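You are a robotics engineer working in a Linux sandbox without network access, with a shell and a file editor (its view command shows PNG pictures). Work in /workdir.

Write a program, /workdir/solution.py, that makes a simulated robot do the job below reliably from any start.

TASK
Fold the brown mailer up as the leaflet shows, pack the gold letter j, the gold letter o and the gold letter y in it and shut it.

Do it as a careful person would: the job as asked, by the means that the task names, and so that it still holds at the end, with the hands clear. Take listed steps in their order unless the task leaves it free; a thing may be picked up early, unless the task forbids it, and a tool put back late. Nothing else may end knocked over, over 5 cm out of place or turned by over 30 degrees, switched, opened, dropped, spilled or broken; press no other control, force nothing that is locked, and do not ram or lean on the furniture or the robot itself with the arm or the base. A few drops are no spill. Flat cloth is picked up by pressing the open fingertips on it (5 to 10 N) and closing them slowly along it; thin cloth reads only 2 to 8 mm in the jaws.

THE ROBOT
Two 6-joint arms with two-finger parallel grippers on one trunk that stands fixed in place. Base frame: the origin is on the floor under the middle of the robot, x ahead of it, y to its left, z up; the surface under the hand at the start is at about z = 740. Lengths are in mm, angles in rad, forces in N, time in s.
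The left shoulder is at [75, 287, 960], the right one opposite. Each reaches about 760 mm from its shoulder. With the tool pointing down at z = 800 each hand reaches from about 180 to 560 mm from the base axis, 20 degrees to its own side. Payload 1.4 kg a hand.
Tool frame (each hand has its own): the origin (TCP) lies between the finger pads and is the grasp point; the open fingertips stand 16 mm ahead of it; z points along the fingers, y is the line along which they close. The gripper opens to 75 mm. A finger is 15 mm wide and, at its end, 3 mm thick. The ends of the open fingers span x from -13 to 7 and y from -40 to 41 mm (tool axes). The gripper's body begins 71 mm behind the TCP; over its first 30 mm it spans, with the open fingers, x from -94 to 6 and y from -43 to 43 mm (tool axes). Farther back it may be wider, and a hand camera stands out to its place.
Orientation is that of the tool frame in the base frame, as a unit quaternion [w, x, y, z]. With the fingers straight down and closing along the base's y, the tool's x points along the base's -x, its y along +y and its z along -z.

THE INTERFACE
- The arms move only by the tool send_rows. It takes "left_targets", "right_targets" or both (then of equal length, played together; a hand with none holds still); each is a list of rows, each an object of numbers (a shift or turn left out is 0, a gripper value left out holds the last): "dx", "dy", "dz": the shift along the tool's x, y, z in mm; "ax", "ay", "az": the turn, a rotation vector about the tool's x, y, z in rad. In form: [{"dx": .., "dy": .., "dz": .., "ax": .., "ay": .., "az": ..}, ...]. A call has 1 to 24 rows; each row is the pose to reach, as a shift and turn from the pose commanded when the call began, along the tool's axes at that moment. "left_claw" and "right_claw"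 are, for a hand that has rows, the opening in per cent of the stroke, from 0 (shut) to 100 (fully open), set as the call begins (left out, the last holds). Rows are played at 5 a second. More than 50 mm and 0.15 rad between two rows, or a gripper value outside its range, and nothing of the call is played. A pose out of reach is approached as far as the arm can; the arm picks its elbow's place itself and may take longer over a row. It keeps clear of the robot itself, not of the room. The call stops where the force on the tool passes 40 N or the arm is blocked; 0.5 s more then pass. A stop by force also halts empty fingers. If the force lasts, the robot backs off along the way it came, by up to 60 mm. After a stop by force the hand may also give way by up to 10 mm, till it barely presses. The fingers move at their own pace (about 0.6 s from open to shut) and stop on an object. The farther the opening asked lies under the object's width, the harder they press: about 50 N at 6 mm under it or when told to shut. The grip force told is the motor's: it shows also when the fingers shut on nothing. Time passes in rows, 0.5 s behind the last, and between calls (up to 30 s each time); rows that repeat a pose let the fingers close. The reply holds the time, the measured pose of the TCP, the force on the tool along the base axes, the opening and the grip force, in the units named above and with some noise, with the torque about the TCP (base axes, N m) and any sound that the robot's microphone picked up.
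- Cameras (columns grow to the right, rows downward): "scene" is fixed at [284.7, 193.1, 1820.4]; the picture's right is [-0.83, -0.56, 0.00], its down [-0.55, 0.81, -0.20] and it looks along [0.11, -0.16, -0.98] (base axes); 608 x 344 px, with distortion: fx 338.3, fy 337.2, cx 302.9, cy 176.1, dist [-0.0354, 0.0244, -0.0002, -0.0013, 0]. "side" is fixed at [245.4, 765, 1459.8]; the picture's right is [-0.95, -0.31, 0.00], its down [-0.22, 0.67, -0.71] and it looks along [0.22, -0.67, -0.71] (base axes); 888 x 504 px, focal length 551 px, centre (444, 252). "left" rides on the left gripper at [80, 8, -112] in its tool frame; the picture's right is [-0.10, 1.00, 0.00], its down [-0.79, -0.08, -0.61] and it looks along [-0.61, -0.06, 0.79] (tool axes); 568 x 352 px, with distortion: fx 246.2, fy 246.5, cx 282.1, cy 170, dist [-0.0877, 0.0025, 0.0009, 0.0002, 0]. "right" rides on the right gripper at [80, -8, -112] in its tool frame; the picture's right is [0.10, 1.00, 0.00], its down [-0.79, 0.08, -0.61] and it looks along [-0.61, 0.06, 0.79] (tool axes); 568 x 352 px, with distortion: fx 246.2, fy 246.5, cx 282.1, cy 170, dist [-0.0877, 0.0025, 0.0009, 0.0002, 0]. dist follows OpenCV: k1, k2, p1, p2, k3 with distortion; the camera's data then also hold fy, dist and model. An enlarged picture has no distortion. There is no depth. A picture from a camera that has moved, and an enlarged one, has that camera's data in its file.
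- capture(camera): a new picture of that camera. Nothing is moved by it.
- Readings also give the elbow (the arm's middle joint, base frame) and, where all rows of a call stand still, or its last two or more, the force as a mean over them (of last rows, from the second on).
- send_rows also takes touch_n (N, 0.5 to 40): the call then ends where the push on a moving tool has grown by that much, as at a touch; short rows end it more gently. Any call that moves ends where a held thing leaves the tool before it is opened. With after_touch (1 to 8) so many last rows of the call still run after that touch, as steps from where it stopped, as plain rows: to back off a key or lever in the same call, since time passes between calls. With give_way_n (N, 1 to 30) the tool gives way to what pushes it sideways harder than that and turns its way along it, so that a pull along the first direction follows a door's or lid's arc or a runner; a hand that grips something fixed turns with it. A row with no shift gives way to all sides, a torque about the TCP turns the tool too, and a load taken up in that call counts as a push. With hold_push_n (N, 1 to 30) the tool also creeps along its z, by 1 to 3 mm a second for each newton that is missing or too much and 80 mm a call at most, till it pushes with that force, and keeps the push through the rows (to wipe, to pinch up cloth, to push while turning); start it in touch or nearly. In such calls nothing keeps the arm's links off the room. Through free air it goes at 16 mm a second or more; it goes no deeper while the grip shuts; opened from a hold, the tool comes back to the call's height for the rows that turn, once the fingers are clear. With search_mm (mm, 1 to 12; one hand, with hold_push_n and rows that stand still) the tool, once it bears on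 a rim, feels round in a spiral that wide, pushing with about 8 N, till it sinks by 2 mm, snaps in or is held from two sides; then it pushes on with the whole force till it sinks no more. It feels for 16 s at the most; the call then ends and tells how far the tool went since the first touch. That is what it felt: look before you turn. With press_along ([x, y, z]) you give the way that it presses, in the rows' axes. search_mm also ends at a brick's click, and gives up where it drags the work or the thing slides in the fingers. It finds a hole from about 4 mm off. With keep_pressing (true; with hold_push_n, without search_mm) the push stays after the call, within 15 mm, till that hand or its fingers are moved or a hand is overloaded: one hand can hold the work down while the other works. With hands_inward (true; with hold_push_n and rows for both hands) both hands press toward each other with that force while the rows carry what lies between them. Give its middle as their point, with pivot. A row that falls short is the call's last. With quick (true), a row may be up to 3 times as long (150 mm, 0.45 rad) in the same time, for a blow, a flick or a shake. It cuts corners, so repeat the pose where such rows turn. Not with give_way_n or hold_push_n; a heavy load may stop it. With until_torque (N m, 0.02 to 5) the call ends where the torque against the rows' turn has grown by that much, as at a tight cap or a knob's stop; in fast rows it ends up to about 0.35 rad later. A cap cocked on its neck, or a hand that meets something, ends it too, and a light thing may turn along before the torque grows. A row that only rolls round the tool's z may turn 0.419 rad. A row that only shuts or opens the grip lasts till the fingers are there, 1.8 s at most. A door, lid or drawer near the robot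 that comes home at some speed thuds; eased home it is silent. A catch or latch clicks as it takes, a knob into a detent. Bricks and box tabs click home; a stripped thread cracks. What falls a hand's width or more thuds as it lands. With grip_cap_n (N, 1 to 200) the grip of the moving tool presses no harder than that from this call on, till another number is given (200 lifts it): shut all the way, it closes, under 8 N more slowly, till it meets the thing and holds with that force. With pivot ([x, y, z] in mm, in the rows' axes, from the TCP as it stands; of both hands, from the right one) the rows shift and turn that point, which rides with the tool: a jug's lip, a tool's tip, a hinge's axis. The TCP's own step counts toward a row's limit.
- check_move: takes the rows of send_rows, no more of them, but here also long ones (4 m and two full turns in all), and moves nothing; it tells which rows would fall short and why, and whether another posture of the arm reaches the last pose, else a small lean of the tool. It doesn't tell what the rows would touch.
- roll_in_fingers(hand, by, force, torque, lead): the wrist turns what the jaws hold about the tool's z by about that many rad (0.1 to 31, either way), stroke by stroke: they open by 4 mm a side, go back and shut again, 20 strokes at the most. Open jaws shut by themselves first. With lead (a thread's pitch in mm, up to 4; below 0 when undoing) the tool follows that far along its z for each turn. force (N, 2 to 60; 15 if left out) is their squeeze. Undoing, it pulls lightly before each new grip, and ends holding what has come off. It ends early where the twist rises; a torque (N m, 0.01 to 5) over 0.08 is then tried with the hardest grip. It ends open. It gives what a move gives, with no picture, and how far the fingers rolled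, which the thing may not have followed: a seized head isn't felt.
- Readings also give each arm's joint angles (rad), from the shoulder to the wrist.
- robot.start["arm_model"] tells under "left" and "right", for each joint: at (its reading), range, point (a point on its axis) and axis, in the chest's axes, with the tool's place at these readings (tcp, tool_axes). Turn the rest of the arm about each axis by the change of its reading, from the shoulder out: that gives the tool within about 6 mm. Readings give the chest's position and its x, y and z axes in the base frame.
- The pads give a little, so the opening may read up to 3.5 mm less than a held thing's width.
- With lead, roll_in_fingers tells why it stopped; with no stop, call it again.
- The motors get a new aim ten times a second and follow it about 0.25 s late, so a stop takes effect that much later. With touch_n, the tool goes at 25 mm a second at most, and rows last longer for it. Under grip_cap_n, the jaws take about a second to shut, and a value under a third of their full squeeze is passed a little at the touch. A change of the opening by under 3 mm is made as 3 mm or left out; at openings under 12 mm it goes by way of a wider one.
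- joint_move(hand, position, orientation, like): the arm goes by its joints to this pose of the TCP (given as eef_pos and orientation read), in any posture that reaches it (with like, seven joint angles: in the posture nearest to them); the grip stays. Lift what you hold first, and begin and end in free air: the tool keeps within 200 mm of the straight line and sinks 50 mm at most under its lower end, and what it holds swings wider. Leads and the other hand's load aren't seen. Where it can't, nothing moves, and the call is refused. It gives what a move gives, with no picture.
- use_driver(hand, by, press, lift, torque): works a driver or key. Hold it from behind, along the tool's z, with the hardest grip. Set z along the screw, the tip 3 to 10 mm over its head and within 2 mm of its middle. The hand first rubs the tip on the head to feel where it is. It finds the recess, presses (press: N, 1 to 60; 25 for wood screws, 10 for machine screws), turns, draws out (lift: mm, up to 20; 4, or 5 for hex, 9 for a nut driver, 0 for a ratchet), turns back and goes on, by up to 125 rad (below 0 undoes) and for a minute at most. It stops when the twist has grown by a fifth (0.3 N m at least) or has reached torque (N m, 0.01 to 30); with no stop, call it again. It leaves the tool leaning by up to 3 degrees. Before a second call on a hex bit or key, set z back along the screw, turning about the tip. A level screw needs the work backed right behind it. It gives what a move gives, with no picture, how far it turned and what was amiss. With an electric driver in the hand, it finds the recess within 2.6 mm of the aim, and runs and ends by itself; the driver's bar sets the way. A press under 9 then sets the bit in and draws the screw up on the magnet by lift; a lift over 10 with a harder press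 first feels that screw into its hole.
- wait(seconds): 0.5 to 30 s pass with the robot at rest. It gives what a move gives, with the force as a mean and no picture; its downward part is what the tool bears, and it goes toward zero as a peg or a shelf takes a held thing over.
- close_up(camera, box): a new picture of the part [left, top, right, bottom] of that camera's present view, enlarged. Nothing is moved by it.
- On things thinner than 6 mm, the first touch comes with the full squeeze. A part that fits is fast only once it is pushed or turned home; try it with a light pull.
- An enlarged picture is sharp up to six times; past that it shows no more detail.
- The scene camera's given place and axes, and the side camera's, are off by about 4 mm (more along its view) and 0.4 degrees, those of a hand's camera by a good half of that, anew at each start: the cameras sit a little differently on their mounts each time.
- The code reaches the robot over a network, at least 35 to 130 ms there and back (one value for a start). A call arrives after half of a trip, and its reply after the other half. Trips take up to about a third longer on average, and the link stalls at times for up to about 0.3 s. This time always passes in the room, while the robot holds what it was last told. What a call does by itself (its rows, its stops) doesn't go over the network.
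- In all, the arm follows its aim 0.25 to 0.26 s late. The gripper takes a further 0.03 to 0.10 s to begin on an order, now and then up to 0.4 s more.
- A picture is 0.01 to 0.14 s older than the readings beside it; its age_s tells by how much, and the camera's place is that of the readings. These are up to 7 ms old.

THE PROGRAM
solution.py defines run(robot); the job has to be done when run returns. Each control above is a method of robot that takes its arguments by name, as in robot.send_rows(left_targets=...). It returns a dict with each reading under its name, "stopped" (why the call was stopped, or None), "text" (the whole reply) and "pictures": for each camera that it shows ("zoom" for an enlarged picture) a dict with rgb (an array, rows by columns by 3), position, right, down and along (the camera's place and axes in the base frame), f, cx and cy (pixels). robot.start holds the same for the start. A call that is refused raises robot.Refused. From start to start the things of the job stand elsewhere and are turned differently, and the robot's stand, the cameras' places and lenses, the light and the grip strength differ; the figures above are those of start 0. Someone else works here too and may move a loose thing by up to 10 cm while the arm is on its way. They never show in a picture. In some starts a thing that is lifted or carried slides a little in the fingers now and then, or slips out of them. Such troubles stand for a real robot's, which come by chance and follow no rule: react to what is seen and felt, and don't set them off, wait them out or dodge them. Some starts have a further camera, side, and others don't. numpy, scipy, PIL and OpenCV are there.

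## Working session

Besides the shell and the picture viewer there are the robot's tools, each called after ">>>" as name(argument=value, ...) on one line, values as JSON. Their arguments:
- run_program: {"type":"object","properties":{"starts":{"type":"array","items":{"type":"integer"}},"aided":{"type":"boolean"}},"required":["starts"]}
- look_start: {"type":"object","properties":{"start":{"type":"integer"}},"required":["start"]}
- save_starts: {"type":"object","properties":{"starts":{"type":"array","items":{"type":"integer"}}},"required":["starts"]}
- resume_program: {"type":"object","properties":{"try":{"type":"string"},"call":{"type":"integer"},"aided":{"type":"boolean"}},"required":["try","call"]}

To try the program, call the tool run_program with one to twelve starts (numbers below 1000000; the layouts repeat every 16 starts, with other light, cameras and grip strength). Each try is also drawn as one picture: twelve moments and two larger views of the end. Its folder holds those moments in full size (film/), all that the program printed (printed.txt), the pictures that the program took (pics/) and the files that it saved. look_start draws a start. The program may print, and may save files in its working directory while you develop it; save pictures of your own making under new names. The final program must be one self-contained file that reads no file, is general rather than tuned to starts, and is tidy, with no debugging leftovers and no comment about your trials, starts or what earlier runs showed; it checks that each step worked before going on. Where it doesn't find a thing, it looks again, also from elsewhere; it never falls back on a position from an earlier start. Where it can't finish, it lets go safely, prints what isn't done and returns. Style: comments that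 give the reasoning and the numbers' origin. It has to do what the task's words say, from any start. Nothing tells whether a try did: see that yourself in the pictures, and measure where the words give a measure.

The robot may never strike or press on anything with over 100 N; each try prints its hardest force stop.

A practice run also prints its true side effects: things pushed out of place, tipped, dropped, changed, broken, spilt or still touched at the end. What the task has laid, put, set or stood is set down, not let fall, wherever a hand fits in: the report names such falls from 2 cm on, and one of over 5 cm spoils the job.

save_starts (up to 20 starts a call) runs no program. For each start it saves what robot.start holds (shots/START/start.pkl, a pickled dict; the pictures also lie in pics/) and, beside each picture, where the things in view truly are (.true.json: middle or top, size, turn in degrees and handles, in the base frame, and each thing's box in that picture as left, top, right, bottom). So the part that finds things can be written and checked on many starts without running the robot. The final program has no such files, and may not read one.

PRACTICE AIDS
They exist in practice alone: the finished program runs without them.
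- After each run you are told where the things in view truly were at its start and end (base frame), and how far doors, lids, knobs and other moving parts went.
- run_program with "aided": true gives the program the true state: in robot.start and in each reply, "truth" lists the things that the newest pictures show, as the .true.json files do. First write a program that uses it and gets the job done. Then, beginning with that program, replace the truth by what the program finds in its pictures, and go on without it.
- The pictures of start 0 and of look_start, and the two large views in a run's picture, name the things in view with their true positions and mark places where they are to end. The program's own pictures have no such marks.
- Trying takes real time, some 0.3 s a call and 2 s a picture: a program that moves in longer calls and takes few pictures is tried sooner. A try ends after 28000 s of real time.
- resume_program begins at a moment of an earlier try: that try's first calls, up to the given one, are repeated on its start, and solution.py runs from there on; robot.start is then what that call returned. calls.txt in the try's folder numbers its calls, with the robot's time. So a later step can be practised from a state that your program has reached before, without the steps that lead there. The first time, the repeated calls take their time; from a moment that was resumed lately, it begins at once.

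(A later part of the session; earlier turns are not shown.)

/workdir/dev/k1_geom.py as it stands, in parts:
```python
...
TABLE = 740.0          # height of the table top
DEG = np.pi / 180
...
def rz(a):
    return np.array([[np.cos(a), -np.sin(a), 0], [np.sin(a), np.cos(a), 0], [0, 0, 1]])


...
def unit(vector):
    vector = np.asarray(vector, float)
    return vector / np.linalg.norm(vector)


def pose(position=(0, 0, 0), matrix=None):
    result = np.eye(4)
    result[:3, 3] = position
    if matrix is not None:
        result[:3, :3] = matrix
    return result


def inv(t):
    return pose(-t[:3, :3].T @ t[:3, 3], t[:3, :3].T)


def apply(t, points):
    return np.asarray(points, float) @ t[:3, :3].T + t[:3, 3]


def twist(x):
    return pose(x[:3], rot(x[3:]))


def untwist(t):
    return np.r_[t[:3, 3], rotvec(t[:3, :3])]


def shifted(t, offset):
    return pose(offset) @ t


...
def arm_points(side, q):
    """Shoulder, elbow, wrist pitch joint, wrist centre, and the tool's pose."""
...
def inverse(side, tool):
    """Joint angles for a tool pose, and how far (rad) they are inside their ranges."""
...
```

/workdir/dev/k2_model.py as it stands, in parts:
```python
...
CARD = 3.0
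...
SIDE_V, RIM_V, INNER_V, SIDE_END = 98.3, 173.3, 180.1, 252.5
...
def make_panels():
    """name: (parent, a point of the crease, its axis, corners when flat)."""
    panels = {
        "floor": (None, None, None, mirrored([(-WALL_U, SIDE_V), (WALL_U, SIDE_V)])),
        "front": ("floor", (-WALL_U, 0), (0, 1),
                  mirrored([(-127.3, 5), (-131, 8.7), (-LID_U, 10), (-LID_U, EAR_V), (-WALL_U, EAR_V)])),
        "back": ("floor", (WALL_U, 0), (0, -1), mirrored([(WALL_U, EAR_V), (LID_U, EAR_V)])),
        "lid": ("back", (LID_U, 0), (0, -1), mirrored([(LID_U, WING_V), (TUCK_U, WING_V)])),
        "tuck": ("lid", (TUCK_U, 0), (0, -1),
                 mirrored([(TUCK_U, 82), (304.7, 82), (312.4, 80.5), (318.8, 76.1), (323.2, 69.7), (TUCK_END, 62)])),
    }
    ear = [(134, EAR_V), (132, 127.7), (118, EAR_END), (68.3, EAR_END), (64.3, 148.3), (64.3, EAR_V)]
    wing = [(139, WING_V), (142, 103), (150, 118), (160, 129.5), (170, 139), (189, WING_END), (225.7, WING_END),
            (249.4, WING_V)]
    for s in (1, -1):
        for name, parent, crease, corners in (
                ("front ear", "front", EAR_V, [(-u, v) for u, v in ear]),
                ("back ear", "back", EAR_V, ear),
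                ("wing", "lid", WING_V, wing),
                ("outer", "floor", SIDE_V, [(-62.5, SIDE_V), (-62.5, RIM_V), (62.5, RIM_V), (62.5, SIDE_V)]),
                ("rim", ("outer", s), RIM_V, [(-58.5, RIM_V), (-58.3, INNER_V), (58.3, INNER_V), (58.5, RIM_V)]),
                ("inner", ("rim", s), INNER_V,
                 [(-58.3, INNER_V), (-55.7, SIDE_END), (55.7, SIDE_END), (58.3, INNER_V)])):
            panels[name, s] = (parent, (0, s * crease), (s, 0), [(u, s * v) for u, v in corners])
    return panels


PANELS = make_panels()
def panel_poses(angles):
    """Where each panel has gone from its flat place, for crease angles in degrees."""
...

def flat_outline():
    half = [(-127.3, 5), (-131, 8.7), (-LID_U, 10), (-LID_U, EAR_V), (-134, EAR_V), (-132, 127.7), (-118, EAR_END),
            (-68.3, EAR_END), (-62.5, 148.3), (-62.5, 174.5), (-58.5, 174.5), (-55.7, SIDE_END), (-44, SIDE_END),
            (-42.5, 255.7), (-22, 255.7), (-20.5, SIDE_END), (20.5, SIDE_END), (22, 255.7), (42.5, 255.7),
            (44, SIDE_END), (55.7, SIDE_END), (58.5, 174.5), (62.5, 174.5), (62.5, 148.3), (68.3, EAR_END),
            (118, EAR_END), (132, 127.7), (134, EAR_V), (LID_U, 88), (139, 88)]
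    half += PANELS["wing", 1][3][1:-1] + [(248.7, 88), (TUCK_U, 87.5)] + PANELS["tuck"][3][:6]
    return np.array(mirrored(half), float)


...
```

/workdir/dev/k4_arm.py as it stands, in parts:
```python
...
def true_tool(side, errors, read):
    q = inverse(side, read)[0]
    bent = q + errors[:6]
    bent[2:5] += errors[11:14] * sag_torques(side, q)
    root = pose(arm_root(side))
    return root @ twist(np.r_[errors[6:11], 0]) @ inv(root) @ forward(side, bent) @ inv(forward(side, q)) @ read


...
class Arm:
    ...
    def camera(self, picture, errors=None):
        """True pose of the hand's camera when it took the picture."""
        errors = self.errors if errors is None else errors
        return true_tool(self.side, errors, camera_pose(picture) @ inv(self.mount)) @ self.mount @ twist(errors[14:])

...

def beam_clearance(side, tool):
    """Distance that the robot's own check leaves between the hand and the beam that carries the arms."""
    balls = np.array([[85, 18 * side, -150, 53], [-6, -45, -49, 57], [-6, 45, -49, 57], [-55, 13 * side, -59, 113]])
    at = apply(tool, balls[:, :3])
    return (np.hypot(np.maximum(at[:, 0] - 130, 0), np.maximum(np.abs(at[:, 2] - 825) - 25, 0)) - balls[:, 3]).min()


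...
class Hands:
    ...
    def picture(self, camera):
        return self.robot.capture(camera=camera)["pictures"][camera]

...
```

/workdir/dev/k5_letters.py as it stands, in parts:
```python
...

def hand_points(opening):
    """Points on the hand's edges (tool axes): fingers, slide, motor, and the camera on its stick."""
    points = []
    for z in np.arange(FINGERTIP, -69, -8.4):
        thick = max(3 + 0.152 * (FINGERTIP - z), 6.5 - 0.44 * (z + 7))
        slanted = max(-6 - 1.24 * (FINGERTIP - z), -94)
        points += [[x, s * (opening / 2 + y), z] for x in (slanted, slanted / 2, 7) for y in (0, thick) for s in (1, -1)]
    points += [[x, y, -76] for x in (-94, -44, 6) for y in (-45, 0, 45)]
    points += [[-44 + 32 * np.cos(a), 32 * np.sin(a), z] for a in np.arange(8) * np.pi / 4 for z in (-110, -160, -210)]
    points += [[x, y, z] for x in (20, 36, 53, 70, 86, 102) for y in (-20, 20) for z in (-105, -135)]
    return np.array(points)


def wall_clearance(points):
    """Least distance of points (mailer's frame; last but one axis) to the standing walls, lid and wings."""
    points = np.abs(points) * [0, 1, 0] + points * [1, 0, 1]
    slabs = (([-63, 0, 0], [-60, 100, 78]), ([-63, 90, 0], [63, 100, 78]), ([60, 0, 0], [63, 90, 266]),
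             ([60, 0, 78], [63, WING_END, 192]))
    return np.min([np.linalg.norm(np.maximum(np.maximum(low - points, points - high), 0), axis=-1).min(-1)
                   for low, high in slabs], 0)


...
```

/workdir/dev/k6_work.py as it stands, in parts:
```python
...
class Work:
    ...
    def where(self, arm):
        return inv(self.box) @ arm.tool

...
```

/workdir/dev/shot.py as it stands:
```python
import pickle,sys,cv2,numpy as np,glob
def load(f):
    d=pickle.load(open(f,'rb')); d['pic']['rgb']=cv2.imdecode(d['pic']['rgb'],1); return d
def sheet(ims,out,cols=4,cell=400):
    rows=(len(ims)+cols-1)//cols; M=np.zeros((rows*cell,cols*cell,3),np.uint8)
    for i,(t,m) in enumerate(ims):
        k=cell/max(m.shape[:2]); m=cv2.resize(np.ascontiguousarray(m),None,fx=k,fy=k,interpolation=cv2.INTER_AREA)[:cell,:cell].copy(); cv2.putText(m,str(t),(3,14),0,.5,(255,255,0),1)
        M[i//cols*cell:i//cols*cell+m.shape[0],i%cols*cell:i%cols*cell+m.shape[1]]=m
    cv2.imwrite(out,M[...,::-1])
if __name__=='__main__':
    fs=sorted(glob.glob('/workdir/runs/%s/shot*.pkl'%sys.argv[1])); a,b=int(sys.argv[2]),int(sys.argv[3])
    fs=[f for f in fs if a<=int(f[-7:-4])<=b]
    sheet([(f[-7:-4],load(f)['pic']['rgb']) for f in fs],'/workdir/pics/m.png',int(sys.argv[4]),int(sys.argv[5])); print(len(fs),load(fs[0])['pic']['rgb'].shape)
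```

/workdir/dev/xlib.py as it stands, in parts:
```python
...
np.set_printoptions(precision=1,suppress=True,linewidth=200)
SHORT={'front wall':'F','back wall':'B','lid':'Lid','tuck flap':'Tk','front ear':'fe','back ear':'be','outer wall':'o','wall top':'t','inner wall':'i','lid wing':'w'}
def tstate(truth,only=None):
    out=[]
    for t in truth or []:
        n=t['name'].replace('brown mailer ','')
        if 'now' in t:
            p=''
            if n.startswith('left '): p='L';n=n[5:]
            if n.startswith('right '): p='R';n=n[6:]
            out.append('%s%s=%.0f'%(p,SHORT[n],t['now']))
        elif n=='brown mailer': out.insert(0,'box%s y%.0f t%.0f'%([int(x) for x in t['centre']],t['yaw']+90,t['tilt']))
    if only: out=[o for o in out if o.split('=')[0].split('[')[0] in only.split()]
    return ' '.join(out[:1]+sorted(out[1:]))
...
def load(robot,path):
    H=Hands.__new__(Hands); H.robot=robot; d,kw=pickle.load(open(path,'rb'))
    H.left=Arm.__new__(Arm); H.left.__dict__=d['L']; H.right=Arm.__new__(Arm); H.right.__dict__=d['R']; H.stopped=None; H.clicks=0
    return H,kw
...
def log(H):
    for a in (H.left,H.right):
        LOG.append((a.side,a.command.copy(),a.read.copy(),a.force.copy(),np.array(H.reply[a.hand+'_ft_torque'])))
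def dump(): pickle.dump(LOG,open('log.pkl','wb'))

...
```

```bash
cd /workdir/dev && cat dry.py lay.py; python3 shot.py 047_start9 0 500 8 250; cat /workdir/runs/047_start9/printed.txt | head -60
```

```text
"""Dry run of solution.py on a perfect kinematic robot: reach margins, hand-hand and hand-card clearance."""
import sys,pickle,runpy,os,traceback,builtins
sys.path.insert(0,'/workdir/dev')
from k4_arm import *
def hand_sdf(P,w):
    x,y,z=P.T; a=np.abs(y)-w/2
    th=np.maximum(3+(16-z)*.152,6.5+(-7-z)*.44)
    fin=np.max([-a,(a-th)*.92,z-16,x-7,((-6-x)*71+(z-16)*88)/113,-68-z,-94-x],0)
    box=lambda c,h: np.linalg.norm(np.maximum(np.abs(P-c)-h,0),axis=1)+np.minimum((np.abs(P-c)-h).max(1),0)
    mot=np.maximum(np.hypot(x+44,y)-32,np.abs(z+150)-70)
    return fin,np.min([box([-44,0,-76],[50,45,8]),mot,box([86,0,-120],[16,22,15]),box([30,0,-122],[50,12,7])],0)
def hand_pts(w):
    p=[]
    for s in(1,-1):
        for z in np.arange(16,-69,-7.):
            th=max(3+(16-z)*.152,6.5+(-7-z)*.44)
            for x in np.linspace(max(-6-(16-z)*88/71,-94),7,6): p+=[[x,s*w/2,z],[x,s*(w/2+th),z]]
    p+=[[x,y,z] for x in np.linspace(-94,6,6) for y in(-45,0,45) for z in(-68,-84)]
    p+=[[-44+32*np.cos(a),32*np.sin(a),z] for a in np.arange(8)*.785 for z in np.arange(-90,-230,-20)]
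    p+=[[x,y,z] for x in(20,45,70,102) for y in(-20,20) for z in(-105,-135)]
    return np.array(p)
def samples(c):
    c=np.array(c,np.float32); g=np.array([(u,v) for u in np.arange(c[:,0].min(),c[:,0].max(),4) for v in np.arange(c[:,1].min(),c[:,1].max(),4) if cv2.pointPolygonTest(c,(float(u),float(v)),False)>=0])
    e=np.concatenate([np.linspace(a,b,int(np.linalg.norm(b-a)/3)+2) for a,b in zip(c,np.roll(c,-1,0))])
    g=np.r_[g,e]; return np.c_[g,np.full(len(g),1.5)]
SAMP={n:samples(p[3]) for n,p in PANELS.items()}
class Refused(Exception): pass
WORST={}
class Fake:
    Refused=Refused; dry=True; work=None
    def __init__(s,start,reads):
        s.start=start; s.T=reads; s.n=0; s.w={'left':75,'right':75}
    def rep(s):
        s.n+=1
        r=dict(stopped=None,text='',truth=[],pictures={c:p for c,p in s.start['pictures'].items()},time_s=s.n); r['pictures']['zoom']=r['pictures']['scene']
        for h,T in s.T.items():
            r.update({h+'_eef_pos':T[:3,3].tolist(),h+'_orientation':to_quaternion(T[:3,:3]),h+'_wrist_force':[0,0,0],h+'_ft_torque':[0,0,0],h+'_width':s.w[h],h+'_grasp_force':0})
        return r
    def flag(s,kind,val,info=''):
        fr=tuple(f.lineno for f in traceback.extract_stack() if f.filename.endswith('solution.py') and f.name not in('move','play','go','g','travel','approach','run','<module>','stages'))
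        nm=[f.name for f in traceback.extract_stack() if f.filename.endswith('solution.py') and f.name not in('move','play','go','g')][-1]
        k=(getattr(s.work,'stage',''),nm,fr[-1:],kind)
        if k not in WORST or val<WORST[k][0]: WORST[k]=(val,s.n,info)
    def chk(s,h,T):
        side=1 if h=='left' else -1; oh='left' if h=='right' else 'right'
        q,m=inverse(side,T); b=beam_clearance(side,T); o=s.T[oh]; w=np.array([[-46,0,z] for z in(-160,-178,-195)])
        d=np.linalg.norm(apply(T,w)[:,None]-apply(o,w)[None],axis=2).min()-135
        if m<.04: s.flag(h[0]+' joint',m*100,q.round(2))
        if b<5: s.flag(h[0]+' beam',b)
        if d<5: s.flag(h[0]+' wrists',d)
        W=s.work
        if W is None: return
        A,B=(W.left,W.right) if side>0 else (W.right,W.left)
        Tt,Ot=true_tool(side,A.errors,T),true_tool(-side,B.errors,o)
        if np.linalg.norm(Tt[:3,3]-Ot[:3,3])<400:
            d=np.min(hand_sdf(apply(inv(Ot)@Tt,hand_pts(s.w[h])),s.w[oh]))
            if d<12: s.flag(h[0]+' hands',d)
        P=apply(Tt,hand_pts(s.w[h])); low=P[hand_pts(s.w[h])[:,2]<-30][:,2].min()-TABLE
        if low<5 and os.environ.get('CARD'): s.flag(h[0]+' table',low)
        if os.environ.get('CARD'):
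            for n,M in panel_poses(W.angles).items():
                if n=='floor' or abs(M[2,2]-1)<1e-6 and abs(M[2,3])<1e-3: continue
                P=apply(inv(Tt)@W.box@M,SAMP[n]); f,bd=hand_sdf(P,s.w[h]); f=np.where(P[:,2]>-12,99,f)
                d=min(f.min(),bd.min())
                if d<1.5: s.flag(h[0]+' card '+str(n),d)
    def joint_move(s,hand,position,orientation):
        s.T[hand]=pose(position,from_quaternion(orientation)); s.chk(hand,s.T[hand]); return s.rep()
    def send_rows(s,**k):
        T0=dict(s.T); hs=[h for h in s.T if h+'_targets' in k]
        for h in hs:
            if h+'_claw' in k: s.w[h]=k[h+'_claw']*.75
        for i in range(len(k[hs[0]+'_targets'])):
            for h in hs:
                row=k[h+'_targets'][i]; s.T[h]=T0[h]@twist(np.array([row.get(a,0) for a in('dx','dy','dz','ax','ay','az')],float))
            for h in hs: s.chk(h,s.T[h])
        return s.rep()
    def capture(s,**k): return {a:b for a,b in s.rep().items() if a in('stopped','text','truth','pictures')}
    close_up=capture
    def __getattr__(s,n): return lambda **k:s.rep()
st=pickle.load(open(f'/workdir/shots/{sys.argv[1]}/start.pkl','rb'))
d=pickle.load(open(sys.argv[2],'rb'))[0] if len(sys.argv)>2 else {k:dict(command=Arm(h,st).read) for k,h in(('L','left'),('R','right'))}
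os.makedirs('/tmp/dry',exist_ok=True); os.chdir('/tmp/dry'); sys.stdout=open(os.devnull,'w')
F=Fake(st,{'left':d['L']['command'],'right':d['R']['command']})
runpy.run_path('/workdir/solution.py')['run'](F)
for k,v in WORST.items(): print('!!',k[0],k[1],*k[2],k[3],'%.0f'%v[0],'call',v[1],v[2],file=sys.stderr)
print('dry ok, calls',F.n,file=sys.stderr)
import json,glob,numpy as np
def things(s):
    T={}
    for f in sorted(glob.glob(f'/workdir/shots/{s}/pics/*.true.json')):
        for t in json.load(open(f))['things']: T.setdefault(t['name'],t)
    return T
if __name__=='__main__':
    print([n for n in things(0)])
    for s in range(16):
        T=things(s); print(s,' '.join('%s(%.0f,%.0f,%.0f)'%(n[-1],*T[n].get('centre',T[n].get('top'))[:2],T[n]['yaw']) for n in sorted(T) if 'letter ' in n), [ (n,np.round(T[n].get('centre',T[n].get('top'))[:2]).tolist(),T[n].get('yaw')) for n in T if 'letter ' not in n and 'mailer' not in n], len(glob.glob(f'shots/{s}/pics/*side.png')))
48 (344, 608, 3)
left 145 innov [-10.7  -0.6   6.8] [-1.4  3.9 -3.9]
left 127 innov [1.3 3.3 3.4] [-0.1  0.2  0.1]
left 148 innov [-0.1  1.7  3.7] [0.1 0.1 0. ]
left 121 innov [-0.4 -0.7  0.9] [-0.  -0.2 -0.1]
left 164 innov [0.5 1.  0.3] [-0.  -0.2  0. ]
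left 105 innov [ 0.5 -0.5 -0.1] [ 0.1  0.  -0.2]
right 146 innov [18.8 -0.8 -3.8] [-1.3 -3.6  5.8]
right 121 innov [-2.9 -3.2 -1.9] [ 0.2 -0.1  0.6]
right 164 innov [-2.7  3.3 -0.1] [-0.1  0.3  0.1]
right 117 innov [ 1.4 -1.6  1.3] [-0.5 -0.1 -0.1]
right 128 innov [-0.2 -0.1  0. ] [-0.3  0.1  0.1]
right 123 innov [ 0.  -0.6 -0. ] [-0.   0.  -0.2]
== kept cal call 46 box[282, 52, 741] y-16 t0 Lfe=-0 Li=0 Lt=0
55 raised l [ 94. 111.  24.] F [-2.  2. 18.] w 52.8 Lbe=52
62 over l [90. 55. 11.] F [-1.  2.  4.] w 0.0 Lbe=172
70 pinch l [109.  95.  35.] F [0. 0. 0.] w 2.4 
74  box off [ 1. -7.  0.]
== kept first_ear call 74 box[356, 193, 741] y0 t0 B=0 F=0 Lbe=89 Lfe=0 Li=0 Lid=-0 Lo=0 Lt=0 Lw=0 Rbe=0 Tk=0
81 raised l [-12. 203.  31.] F [-1.  1. 21.] w 69.8 Li=47
91 raised l [   4. -201.   28.] F [ 1.  1. 20.] w 67.2 Ri=47
100 raised l [  94. -109.   26.] F [ 0.  3. 22.] w 48.0 Rbe=52
109 raised l [ -85. -110.   24.] F [-1.  1. 22.] w 50.2 Rfe=52
114  box off [-3.  4. -1.]
118 raised l [-87. 108.  23.] F [ 2. -0. 22.] w 53.2 Lfe=51
129 over l [-84.  54.   9.] F [-0.  1.  6.] w 0.0 Lfe=172
142 over r [-84. -52.  13.] F [-1. -2.  3.] w 0.0 Rfe=172
148 over r [ 92. -50.  14.] F [-1. -2.  2.] w 0.0 Rbe=172
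== kept stand_ears call 150 box[353, 195, 742] y0 t0 B=-0 F=0 Lbe=89 Lfe=90 Lo=0 Lt=-1 Rbe=90 Ri=17 Ro=0 Rt=0 Rw=0
160 flap up l [  3.  60. 115.] F [ 2.  2. -1.] w 0.0 box[353, 195, 741] y0 t0 Li=29 Lo=99 Lt=6
173 flap up r [  -1. -151.  111.] F [-0. -1.  0.] w 0.0 box[353, 195, 741] y0 t0 Ri=37 Ro=47 Rt=10
181 pinch l [109.  96.  34.] F [1. 0. 2.] w 2.4 
185  box off [-0.4 -6.3 -1. ]
== kept crease_flaps call 185 box[382, 184, 741] y21 t0 B=-0 F=0 Lbe=89 Lfe=89 Li=20 Lid=0 Lo=43 Lt=1 Lw=1 Rbe=90 Tk=0
190 pinch l [-114.   96.   19.] F [ 0.  1. -1.] w 2.4 
191 wall 0+51 lean 7 l [-83.  95.  57.] F [-3.  0.  2.] w 2.4 box[387, 186, 743] y21 t1 F=41 Lfe=91
197  box off [4.8 1.4 0. ]
199 pinch l [-96.  95.  37.] F [0. 1. 0.] w 2.4 
200 wall 21+50 lean 16 l [-55.  95.  54.] F [-0. -0.  2.] w 2.4 box[387, 187, 742] y21 t0 F=62 Lfe=90
208 pinch l [-81.  95.  44.] F [ 0. -0.  0.] w 2.4 
209 wall 34+49 lean 21 l [-41.  95.  48.] F [-1. -0.  1.] w 2.4 box[387, 186, 742] y21 t0 F=75 Lfe=90
213 front held r [-13. -65.  83.] F [-1. -1.  8.] w 66.4 box[387, 186, 741] y21 t0 F=75 Rfe=92
216 front up r [ -2. -64.  81.] F [ 0. -1.  8.] w 66.2 box[387, 186, 741] y21 t0 F=84 Rfe=93
221 pinch l [110.  97.  18.] F [-1. -1.  0.] w 2.4 
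222 wall 0+72 lean -19 l [61. 98. 54.] F [ 1.  1. -1.] w 2.4 box[383, 187, 743] y22 t2 B=70 Lbe=90
230 pinch l [92. 95. 41.] F [ 1. -0.  0.] w 2.4 
231 wall 27+65 lean -9 l [40. 96. 45.] F [0. 1. 4.] w 2.4 box[384, 185, 741] y22 t0 B=92 Lbe=89
232 both held r [  1. -65.  71.] F [-1.  0. 14.] w 66.2 box[384, 185, 741] y22 t0 B=92 Rbe=90 Rfe=92
233 both held r [  1. -64.  71.] F [ 0. -0. 14.] w 66.1 box[384, 185, 741] y22 t0 B=92 Rbe=90 Rfe=92
237 helper off l [ 44. 207. 156.] F [ 1. -1.  1.] w 30.4 box[384, 185, 741] y22 t0 B=91 F=87 Lid=-4
241 up l [-23. 118.  92.] F [1. 2. 0.] w 34.4 box[384, 185, 741] y22 t0 Li=21 Lo=87 Lt=2
242 roll l [-24. 107.  91.] F [-1.  2.  1.] w 34.3 Lt=8 Li=29 Lo=90
243 roll l [-24. 102.  88.] F [-0.  3.  3.] w 34.3 Lt=14 Li=40 Lo=90
244 roll l [-24.  99.  83.] F [-0.  3.  6.] w 34.4 Lt=26 Li=43 Lo=90
245 roll l [-24.  96.  75.] F [1. 1. 5.] w 34.6 Lt=50 Li=43 Lo=90
246 roll l [-23.  97.  67.] F [ 2. -1.  6.] w 34.6 Lt=77 Li=40 Lo=90
247 fold l [-26.  93.  62.] F [1. 0. 4.] w 27.8 Lt=87 Li=41 Lo=88
248 fold l [-27.  91.  55.] F [0. 0. 3.] w 27.7 Lt=97 Li=43 Lo=89
249 fold l [-25.  84.  45.] F [-1.  1.  2.] w 34.9 Lt=98 Li=43 Lo=89
250 fold l [-21.  81.  26.] F [1. 1. 3.] w 38.0 Li=54 Lo=89 Lt=98
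251 shut l [-18.  88.  20.] F [-2.  4.  5.] w 25.7 box[384, 185, 741] y22 t0 Li=69 Lo=89 Lt=95
```

View /workdir/pics/m.png

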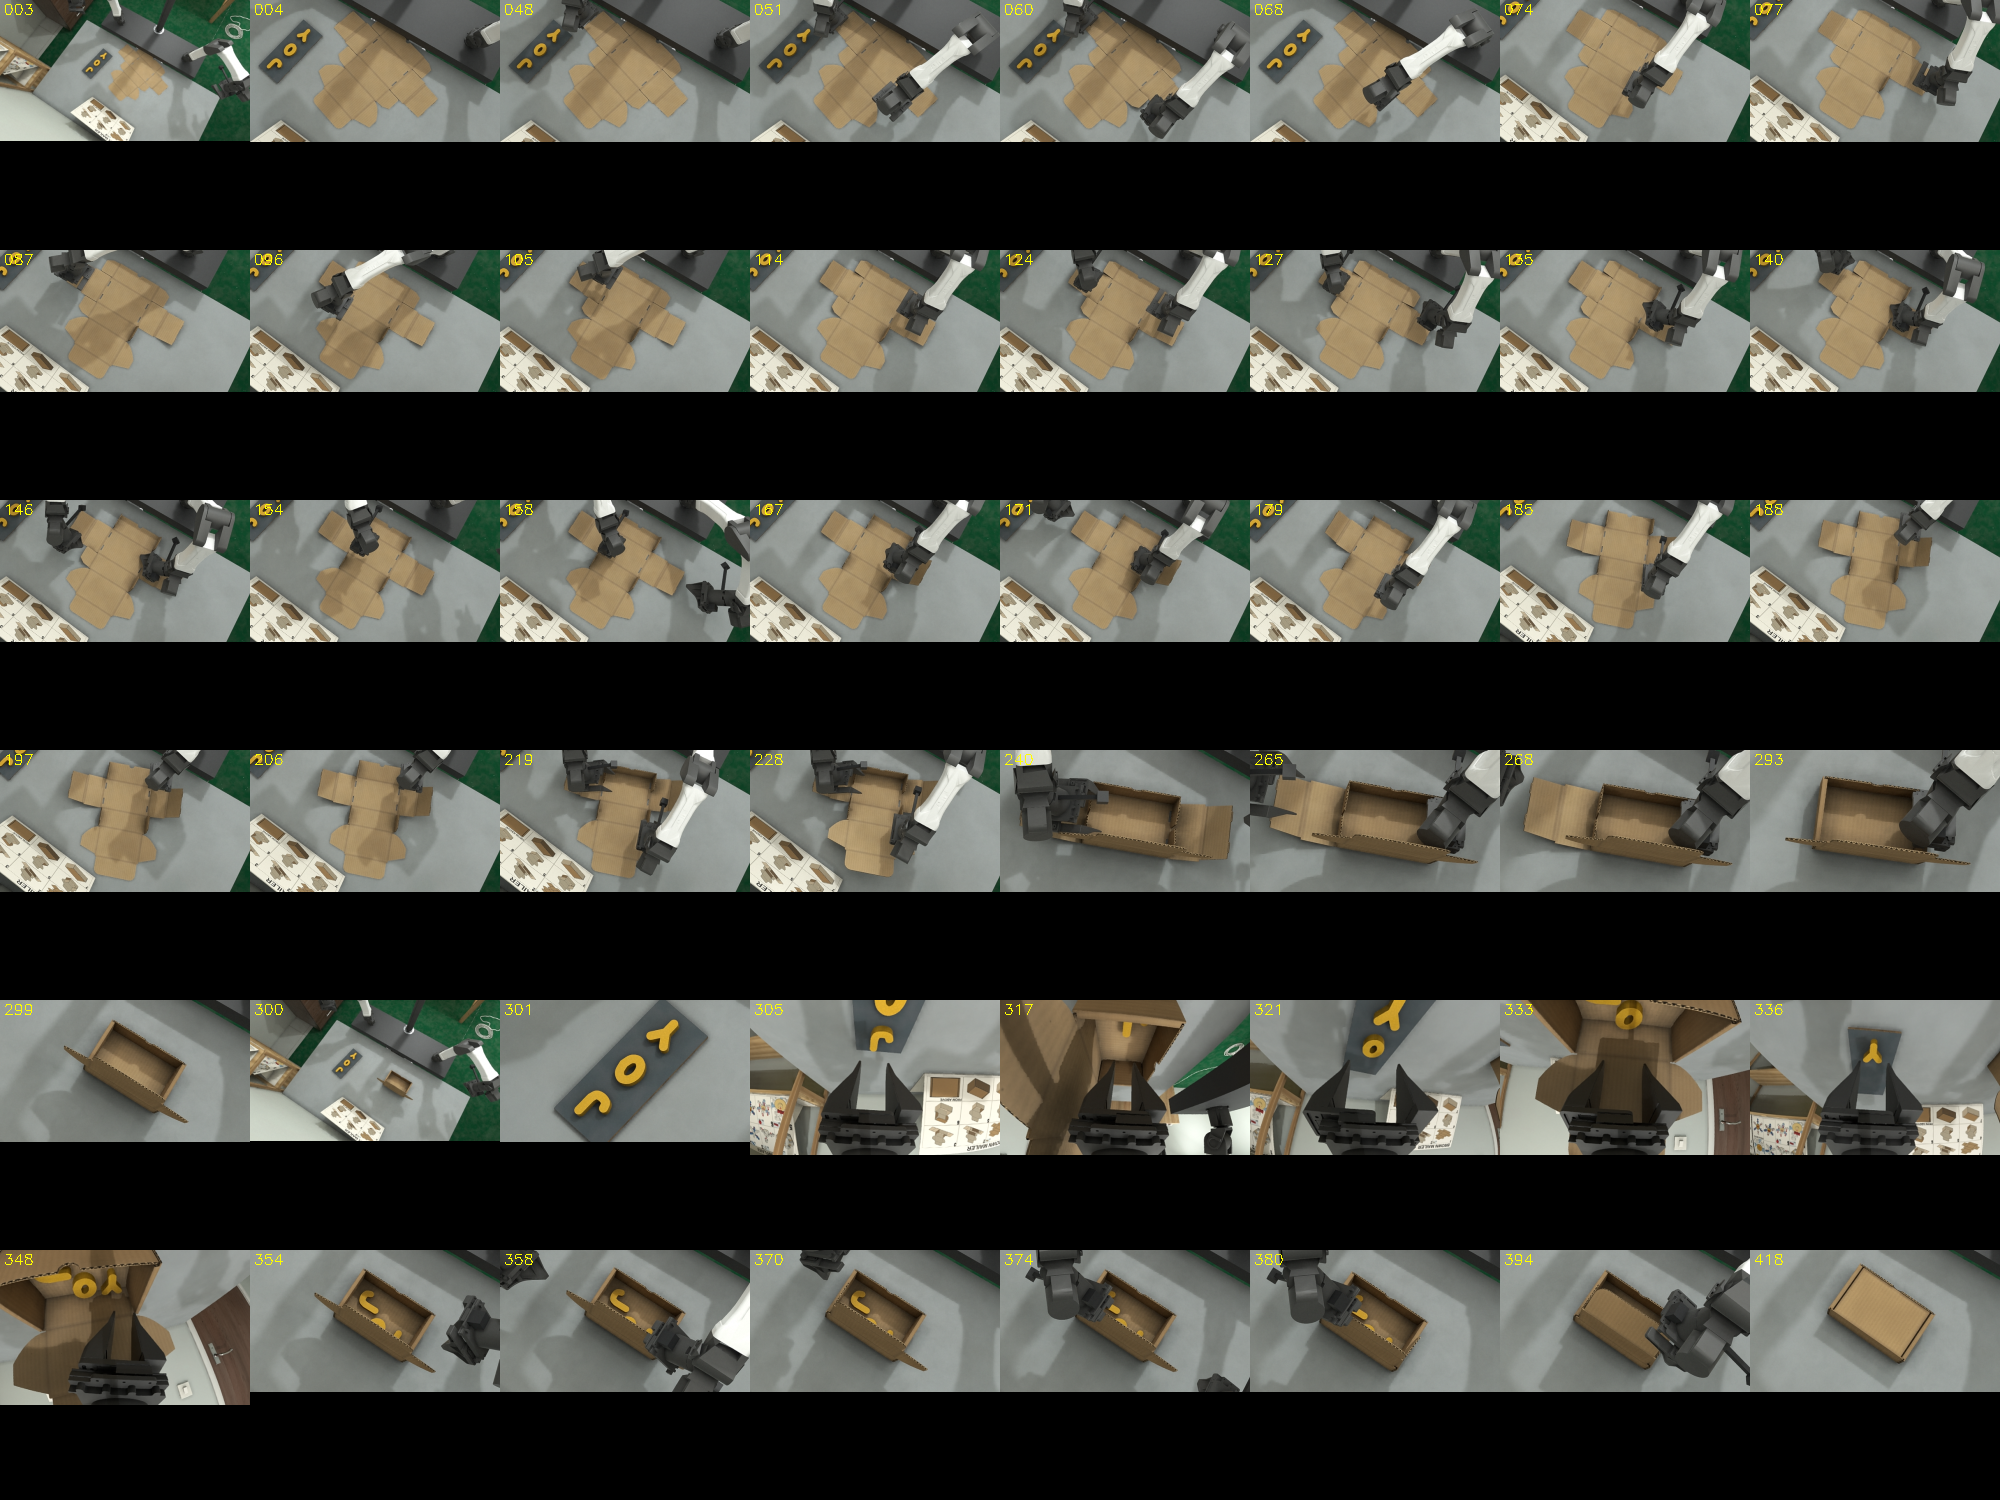

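```bash
cd /workdir/runs && for d in $(ls -d 0*_start* | awk -F_ '{c[$1]++; l[$1]=l[$1]" "$0} END{for(k in c) if(c[k]>2) print l[k]}'); do echo $d $(ls -l --time-style=+%H:%M:%S $d/*.pkl $d/printed.txt 2>/dev/null | awk '{print $6}' | sort | sed -n '1p;$p'); done | tail -40; ls 047_start9/pics | head -30; cat 047_start9/pics/$(ls 047_start9/pics | grep -m1 left.json); du -sh /workdir/runs; df -h /workdir | tail -1
```

```text
046_start1 19:31:38 19:31:39
046_start12 19:31:41 19:31:42
046_start15 19:31:42 19:31:43
046_start9 19:31:41 19:31:42
000_left.json
000_left.png
000_right.json
000_right.png
000_scene.json
000_scene.png
000_side.json
000_side.png
003_scene.json
003_scene.png
004_zoom.json
004_zoom.png
008_left.json
008_left.png
012_left.json
012_left.png
015_left.json
015_left.png
019_left.json
019_left.png
022_left.json
022_left.png
026_left.json
026_left.png
032_right.json
032_right.png
035_right.json
035_right.png
038_right.json
038_right.png
{"position": [192.9, 23.2, 1064.2], "right": [0.1012, 0.9949, -0.0045], "down": [0.7837, -0.077, 0.6163], "along": [0.6128, -0.0658, -0.7875], "f": 246.2, "cx": 282.1, "cy": 170.0, "fy": 246.5, "dist": [-0.0877, 0.0025, 0.0009, 0.0002, 0], "model": "radial", "age_s": 0.045}555M	/workdir/runs
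/dev/vda        252G  2.2G   80G   3% /
```

```bash
cd /workdir/dev && mkdir -p old && cp k*.py xlib.py old/ && python3 - <<'E'
s=open('k2_model.py').read()
s=s[:s.index('def flat_outline')]
s=s.replace('''                 [(-58.3, INNER_V), (-55.7, SIDE_END), (55.7, SIDE_END), (58.3, INNER_V)])):''','''                 inner + [(-u, v) for u, v in reversed(inner)])):''')
s=s.replace('''    for s in (1, -1):
        for name, parent''','''    inner = [(58.3, INNER_V), (55.7, SIDE_END), (44, SIDE_END), (42.5, 255.7), (22, 255.7), (20.5, SIDE_END)]
    for s in (1, -1):
        for name, parent''')
s+='''def panel_edge(corners):
    """Points every 5 mm round a panel, and the edge's direction there (zero within 3 mm of a corner)."""
    corners = np.c_[corners, np.zeros(len(corners))]
    points, directions = [], []
    for a, b in zip(corners, np.roll(corners, -1, 0)):
        length = np.linalg.norm(b - a)
        steps = np.linspace(3, length - 3, int(length / 5)) if length > 10 else []
        points += [a] + [a + s * unit(b - a) for s in steps]
        directions += [np.zeros(3)] + [unit(b - a)] * len(steps)
    return np.array(points), np.array(directions)


EDGES = {name: panel_edge(panel[3]) for name, panel in PANELS.items()}


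def edge_points(box, angles):
    """For each panel, the points of its edge on its lower and on its upper face."""
    return [apply(box @ place, EDGES[name][0] + [[[0, 0, 0]], [[0, 0, CARD]]])
            for name, place in panel_poses(angles).items()]


def edge_directions(box, angles):
    return np.concatenate([EDGES[name][1] @ (box @ place)[:3, :3].T for name, place in panel_poses(angles).items()])


def station(x, y, degrees):
    return pose([x, y, TABLE], rz(degrees * DEG))


def heading_of(place):
    return np.degrees(np.arctan2(place[1, 0], place[0, 0]))
'''
open('k2_model.py','w').write(s)
E
cat > k3_vision.py <<'E'
from k2_model import *  # DEV

# --------------------------------------------------------------------------
# Pictures.  Colours are told by the logarithm of red over blue, which shadows
# do not change: 0 on the grey table, about 0.45 on card, over 1 on gold.
# --------------------------------------------------------------------------


def camera_pose(picture):
    left, _, right = np.linalg.svd(np.array([picture["right"], picture["down"], picture["along"]], float).T)
    return pose(picture["position"], left @ right)


def sample(layer, at, outside=0.0):
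    return map_coordinates(layer, np.moveaxis(at, -1, 0)[::-1], order=1, cval=outside, output=float)


class Photo:
    def __init__(self, picture, camera):
        self.picture, self.camera = picture, camera
        red, green, blue = np.moveaxis(picture["rgb"].astype(np.float32) + 8, 2, 0)
        hue, leaf = np.log(red / blue), np.log(green / np.sqrt(red * blue))
        # The cameras' colour casts are smaller than the card's hue, so the table can be told and made grey.
        table = (green > 60) & (np.abs(hue - 0.05) < 0.25) & (np.abs(leaf) < 0.15)
        cast = np.median(hue[table]) if table.sum() > 500 else 0.05
        self.brown, self.grey = red - blue * np.exp(cast), (red + green + blue) / 3
        hue, leaf = cv2.blur(hue - cast, (2, 2)), cv2.blur(leaf, (2, 2))
        self.card = np.clip((hue - 0.12) / 0.16, 0, 1)
        self.gold = np.clip((hue - 0.7) / 0.25, 0, 1) * np.clip((leaf - 0.1) / 0.1, 0, 1)
        self.clear = np.ones(red.shape, np.uint8)      # 0 where the robot is in the way

    def pixels(self, points):
        seen, lens = apply(inv(self.camera), points), self.picture
        x, y = np.moveaxis(seen[..., :2] / np.maximum(seen[..., 2:], 10), -1, 0)
        if lens.get("dist") is not None:
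            k1, k2, p1, p2, k3 = lens["dist"]
            r2 = np.minimum(x * x + y * y, 2.8)        # the lens model folds back far outside the picture
            k = 1 + k1 * r2 + k2 * r2 ** 2 + k3 * r2 ** 3
            x, y = x * k + 2 * p1 * x * y + p2 * (r2 + 2 * x * x), y * k + p1 * (r2 + 2 * y * y) + 2 * p2 * x * y
        return np.stack([lens["cx"] + lens["f"] * x, lens["cy"] + lens.get("fy", lens["f"]) * y], -1)

    def hide(self, points):
        cv2.fillConvexPoly(self.clear, cv2.convexHull(self.pixels(points).astype(np.int32)), 0)

    def shape(self, box, angles):
        """The mailer's silhouette."""
        mask = np.zeros_like(self.clear)
        for faces in edge_points(box, angles):
            for face in self.pixels(faces):
                cv2.fillPoly(mask, [np.round(face * 8).astype(np.int32)], 1, shift=3)
        return mask

    def evidence(self):
        """Above zero where there is card, below where there is none, zero where that cannot be seen."""
        return (2 * self.card - 1) * self.clear


def level_grid(centre, half, step):
    """Points of a level square; columns run along x, rows along y."""
    ticks = np.arange(-round(half / step), round(half / step) + 1) * step
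    return centre + np.stack(np.broadcast_arrays(ticks[None], ticks[:, None], 0), -1)


def search_mailer(photo, box, angles, radius, turns):
    """The place within radius of box, turned by one of turns (degrees), where the silhouette best covers card.
    Both are laid out on the table's plane in cells of 4 mm."""
    seen = sample(photo.evidence(), photo.pixels(level_grid(box[:3, 3], 400 + radius, 4))).astype(np.float32)
    eye, best = photo.camera[:3, 3], (-np.inf, box)
    for turn in turns:
        trial = box @ pose(matrix=rz(turn * DEG))
        shape = np.zeros((201, 201), np.float32)
        for faces in edge_points(trial, angles):
            cast = eye + (faces[1] - eye) * (eye[2] - TABLE) / (eye[2] - faces[1][:, 2:])
            cv2.fillPoly(shape, [np.round((cast - trial[:3, 3])[:, :2] / 4 + 100).astype(np.int32)], 1)
        # Card in a border of 20 mm counts against a place, or any brown furniture would fit.
        scores = cv2.matchTemplate(seen, 2 * shape - cv2.dilate(shape, np.ones((11, 11))), cv2.TM_CCORR)
        _, score, _, cell = cv2.minMaxLoc(scores)
        if score > best[0]:
            best = score, shifted(trial, [*(np.array(cell) - len(scores) // 2) * 4, 0])
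    return best[1]


def rim_of(photo, box, angles):
    """The edge points that lie on the silhouette in plain view: face, number, pixel and outward direction."""
    points, directions = np.concatenate(edge_points(box, angles), 1), edge_directions(box, angles)
    at = photo.pixels(points)
    along = photo.pixels(points[0] + directions) - at[0]
    length = np.linalg.norm(along, axis=1)
    numbers = np.tile(np.flatnonzero(length > 0.35 * length[length > 0].mean()), 2)      # not seen end on
    across = along[numbers][:, ::-1] * [1, -1] / length[numbers, None] * np.repeat([1, -1], len(numbers) // 2)[:, None]
    faces = ((at[:, numbers] * across).sum(2)).argmax(0)
    at, shape = at[faces, numbers], photo.shape(box, angles)
    keep = np.all([sample(shape, at + k * across) < 0.3 for k in (2, 4.5, 7)]
                  + [sample(photo.clear, at + k * across) > 0.9 for k in (-6, 6)], 0)
    return faces[keep], numbers[keep], at[keep], across[keep]


def find_edges(photo, at, across, reach):
    """Seek the step from card to table within reach pixels across each rim point.  Gives its offset, or nan."""
    steps = np.arange(-reach - 4, reach + 4.01, 0.5)
    lines = at[:, None] + across[:, None] * steps[:, None]
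    brown, grey, clear = (np.mean([sample(layer, lines + k * across[:, None, ::-1] * [1, -1]) for k in (-1, 0, 1)], 0)
                          for layer in (photo.brown, photo.grey, photo.clear))
    hue = np.where(clear > 0.9, np.clip(brown / (grey + 1), 0, 0.45), np.nan)
    drop = np.nan_to_num(hue[:, 2:-14] + hue[:, 4:-12] - hue[:, 12:-4] - hue[:, 14:-2]) / 2
    best = np.argmax(drop - 0.002 * np.abs(steps[8:-8]), 1)
    rows, window = np.arange(len(at))[:, None], best[:, None] + np.arange(17)
    weight = np.maximum(-np.diff(brown[rows, window]), 0) ** 2
    offset = steps[best] + 0.5 * (weight * (np.arange(16) + 0.5)).sum(1) / (weight.sum(1) + 1e-9)
    return np.where(drop[rows[:, 0], best] > 0.18, offset, np.nan)


ON_TABLE = np.array([40, 40, 0.1, 1e-4, 1e-4, 0.3])      # how far the mailer's pose may be off: mm and rad
IN_SCENE = np.array([40, 40, 6, 0.007, 0.007, 0.3])      # with the stated errors of the scene camera
IN_HAND = np.array([50, 50, 50, 0.3, 0.3, 0.3])


class Fit:
    """The mailer's pose and crease angles that fit a photo's edges.  Of so many rim points, a share is met."""

    def __init__(self, photo, box, angles, spread, reaches=(14, 7, 4, 3), play=6.0):
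        names = [name for name in angles if play]
        scale = np.r_[spread, [play] * len(names)]

        def state(x):
            moved = x * scale
            return box @ twist(moved[:6]), {**angles, **{n: angles[n] + a for n, a in zip(names, moved[6:])}}

        x = np.zeros(len(scale))
        for reach in reaches:
            faces, numbers, at, across = rim_of(photo, *state(x))
            offset = find_edges(photo, at, across, reach)
            good = np.isfinite(offset)
            found = (at * across).sum(1) + offset

            def misfit(x):
                points = np.concatenate(edge_points(*state(x)), 1)[faces[good], numbers[good]]
                off = ((photo.pixels(points) * across[good]).sum(1) - found[good]) / max(reach / 6, 0.6)
                return np.r_[np.sign(off) * np.sqrt(np.log1p(off ** 2)), x]      # stray edges count little

            fit = least_squares(misfit, x, max_nfev=8, ftol=1e-3, diff_step=None, x_scale="jac")
            x = fit.x
        self.box, self.angles = state(x)
        self.points = len(at)
        self.share = (np.abs(fit.fun[:-len(x)]) < 1.4).sum() / max(self.points, 30)
        self.information = (fit.jac.T @ fit.jac / np.outer(scale, scale))[:6, :6]


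def panel_angle(photo, box, angles, name, trials):
    """The one of trials at which the panel explains most card; where nothing tells, the nearest to angles."""
    evidence = photo.evidence()
    return max(trials, key=lambda angle: (evidence * photo.shape(box, {**angles, name: angle})).sum()
               - 0.5 * abs(angle - angles.get(name, 0)))
E
cat > tv1.py <<'E'
import sys,glob,time,pickle; from k5_letters import *; import shot
from k4_arm import *
np.set_printoptions(precision=1,suppress=True,linewidth=200)
NAME={'front wall':'front','back wall':'back','lid':'lid','tuck flap':'tuck','front ear':'front ear','back ear':'back ear','outer wall':'outer','wall top':'rim','inner wall':'inner','lid wing':'wing'}
def tang(truth):
    A={}
    for t in truth:
        if 'now' in t:
            n=t['name'].replace('brown mailer ','')
            A[(NAME[n.split(' ',1)[1]],1 if n[0]=='l' else -1) if n.startswith(('left ','right ')) else NAME[n]]=t['now']
    return A
def tbox(truth):
    T={t['name']:t for t in truth}
    if 'brown mailer' in T: return station(*T['brown mailer']['centre'][:2],T['brown mailer']['yaw']+90)
def photo(d,E=np.eye(4)):
    p=Photo(d['pic'],E@camera_pose(d['pic']))
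    for h,a in d['arms'].items():
        s=1 if h=='left' else -1
        for part in arm_parts(s,a['read'],true_tool(s,a['errors'],a['read']),a['width']): p.hide(part)
    return p
def draw(p,box,A):
    im=p.picture['rgb'].copy(); im[p.clear==0]=im[p.clear==0]//2+np.uint8([0,0,90])
    f,n,at,ac=rim_of(p,box,A); o=find_edges(p,at,ac,3)
    for a,k in zip(at,o): cv2.circle(im,tuple(np.round(a).astype(int).tolist()),1,(0,255,0) if abs(k)<1.5 else (255,0,0),-1)
    return im
def diff(a,b): return untwist(inv(a)@b)[[0,1,5]]*[1,1,57.3]
if __name__=='__main__':
    fs=sorted(glob.glob('/workdir/runs/%s/shot*.pkl'%sys.argv[1])); ims=[]; E=None
    for f in fs:
        d=shot.load(f)
        if d['kind']!='look': continue
        tb=tbox(d['truth']); t=time.time()
        if E is None:
            p=photo(d); b=search_mailer(p,station(380,100,0),{},300,range(-180,180,5)); F=Fit(p,b,{},IN_SCENE)
            E=station(*F.box[:2,3],heading_of(F.box))@inv(F.box); G=E@F.box@inv(tb); print('first',diff(tb,b),untwist(inv(tb)@F.box)*[1,1,1,57,57,57],F.share,F.points)
            if len(sys.argv)>2: E=inv(G)@E; G=np.eye(4)
            continue
        p=photo(d,E); F=Fit(p,G@d['box'],d['angles'],ON_TABLE); T=tang(d['truth'])
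        print(d['call'],diff(G@tb,F.box) if tb is not None else '','%.2f'%F.share,F.points,'%.1fs'%(time.time()-t),' '.join('%s:%.0f/%.0f'%(n if isinstance(n,str) else n[0][:2]+'RL'[n[1]>0],F.angles[n],T[n]) for n in F.angles if n in T and abs(F.angles[n]-T[n])>4))
        ims.append((d['call'],draw(p,F.box,F.angles)))
    pickle.dump(ims,open('/tmp/ims.pkl','wb'))
E
python3 - <<'E'
s=open('/workdir/dev/k5_letters.py').read()
i=s.index('def hand_points'); j=s.index('def wall_clearance')
hp=s[i:j]; s=s[:i]+s[j:]
open('/workdir/dev/k5_letters.py','w').write(s)
a=open('/workdir/dev/k4_arm.py').read()
a=a.replace('def beam_clearance',hp+'''def arm_parts(side, read, tool, opening):
    """Sets of points whose hulls cover the links, the fingers with their slide, the motor, and the camera."""
    ball = np.array([unit(v) for v in itertools.product((-1, 0, 1), repeat=3) if any(v)])
    joints = arm_points(side, inverse(side, read)[0])[0]
    hand = hand_points(opening)
    groups = (hand[:, 2] > -80, (hand[:, 2] < -70) & (hand[:, 0] < 10), hand[:, 0] > 10)
    return ([np.r_[a + 58 * ball, b + 58 * ball] for a, b in zip(joints, joints[1:])]
            + [(apply(tool, hand[group])[:, None] + 10 * ball).reshape(-1, 3) for group in groups])


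def beam_clearance''')
open('/workdir/dev/k4_arm.py','w').write(a)
E
python3 tv1.py 047_start9 1
```

```text
first [-5.8 -1.7  1. ] [-5.3 -1.8 -0.  -0.1  0.3 -0.1] 0.9270516717325228 329
48 [ 0.  -0.1  0. ] 0.93 305 0.1s 
51 [ 0.   0.1 -0. ] 0.89 236 0.1s 
60 [ 0.1  0.1 -0. ] 0.90 238 0.1s 
68 [ 0.5  0.1 -0.1] 0.91 266 0.1s 
74 [-0.8  0.1 -0.2] 1.00 240 0.1s 
77 [-0.7 -0.2 -0.2] 1.00 294 0.1s 
87 [-0.5 -0.  -0. ] 1.00 265 0.1s 
96 [0.1 0.7 0.7] 1.00 249 0.1s 
105 [ 0.  -0.2  0.5] 0.98 293 0.1s 
114 [-0.1  0.7  0.6] 1.00 292 0.1s 
124 [-0.6  0.5  0. ] 1.00 225 0.1s 
127 [-0.8  0.2  0. ] 0.99 249 0.1s 
135 [-0.8  0.5  0. ] 0.96 286 0.1s 
140 [-0.8  0.5  0. ] 0.93 240 0.1s 
146 [-0.9  0.1  0.1] 0.94 248 0.1s inR:22/17
154 [-0.7  0.1  0.2] 1.00 323 0.1s 
158 [-0.7  0.1  0.2] 1.00 316 0.1s 
167 [-0.7  0.1  0.2] 0.97 335 0.1s 
171 [-0.8  0.1  0.2] 0.98 338 0.1s 
179 [-0.6 -0.   0.2] 0.99 286 0.2s 
185 [-0.6  1.2 -0.2] 1.00 296 0.2s 
188 [-0.6  1.2 -0.1] 0.99 358 0.2s 
197 [0.3 1.2 0. ] 1.00 361 0.2s 
206 [-0.1  0.7 -0.1] 0.99 360 0.2s 
219 [-0.2  0.7 -0.1] 0.99 173 0.2s 
228 [0.2 1.1 0.3] 0.93 176 0.2s ouL:47/42
240 [-0.4  0.9  0. ] 0.97 173 0.2s 
265 [-1.2  1.6 -0. ] 0.95 148 0.2s inL:90/97 riL:90/83
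268 [-0.9 -0.4  0.2] 0.99 193 0.2s inL:90/97 riL:90/83
293 [-0.2  1.8  0.1] 0.93 147 0.2s inL:90/98 inR:90/96 riL:90/82
299 [-0.4  0.7  0.8] 0.99 224 0.2s inL:90/97
354 [-1.2 -3.3  0.1] 0.98 250 0.2s inL:90/97
358 [-0.8 -0.8  0.3] 0.99 152 0.2s inL:90/97 riL:90/82 riR:79/84
370 [-1.3  0.1  0.2] 1.00 206 0.2s inR:90/96 riR:76/84
374 [-0.7 -2.9  0. ] 0.99 146 0.2s inR:90/96 riR:90/84
380 [-0.6  1.4  0.4] 0.95 115 0.3s inR:90/96 riR:90/84
394 [-0.7  6.8  0.1] 0.92 133 0.2s inL:90/97 riL:90/82 wiL:89/84
418 [-0.7  3.8  0.6] 0.99 207 0.3s inL:90/97
```

```bash
cd /workdir/dev && python3 -c "
import pickle,cv2,numpy as np
I=dict(pickle.load(open('/tmp/ims.pkl','rb')))
ks=[140,228,299,354,374,394,418,370]
M=np.vstack([np.hstack([I[k][:344] for k in ks[i:i+2]]) for i in range(0,8,2)]); cv2.imwrite('/workdir/pics/m.png',M[...,::-1])"; python3 tv1.py 047_start1 1 | head -20
```

```text
first [-3.5  3.6  1. ] [-1.6  5.9  3.2 -0.2  0.   0.3] 1.0 331
30 [-0. -0. -0.] 1.00 320 0.1s 
33 [-0.1 -0.   0. ] 1.00 185 0.1s 
42 [-0.   0.1 -0. ] 1.00 247 0.1s 
50 [ 0.1 -0.  -0.1] 0.98 223 0.1s 
56 [ 0.3 -0.3 -0.2] 1.00 226 0.1s 
59 [ 0.2 -0.  -0.2] 1.00 285 0.1s 
69 [-0.1 -0.4 -0.3] 1.00 264 0.1s 
78 [-0.4 -0.5  0.5] 1.00 221 0.1s 
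87 [ 0.1 -0.1  0.4] 0.95 270 0.1s 
96 [ 0.1 -0.3 -0.1] 0.94 275 0.1s 
107 [-0.2 -0.4  0.3] 0.93 211 0.1s 
110 [-0.3 -0.7  0.3] 1.00 239 0.1s 
119 [-0.3 -1.1  0.4] 1.00 250 0.1s 
124 [-0.3 -1.1  0.4] 1.00 212 0.1s inR:23/18
130 [-0.3 -1.3  0.5] 1.00 202 0.1s 
138 [ 0.3 -0.8 -0.3] 1.00 294 0.1s 
142 [ 0.4 -0.9 -0.3] 1.00 296 0.1s 
151 [-0.2  0.1 -0.1] 0.90 292 0.2s ouL:43/8
155 [-0.2 -0.7 -0. ] 0.90 287 0.2s inR:23/18 ouL:15/8 riL:-7/-0
```

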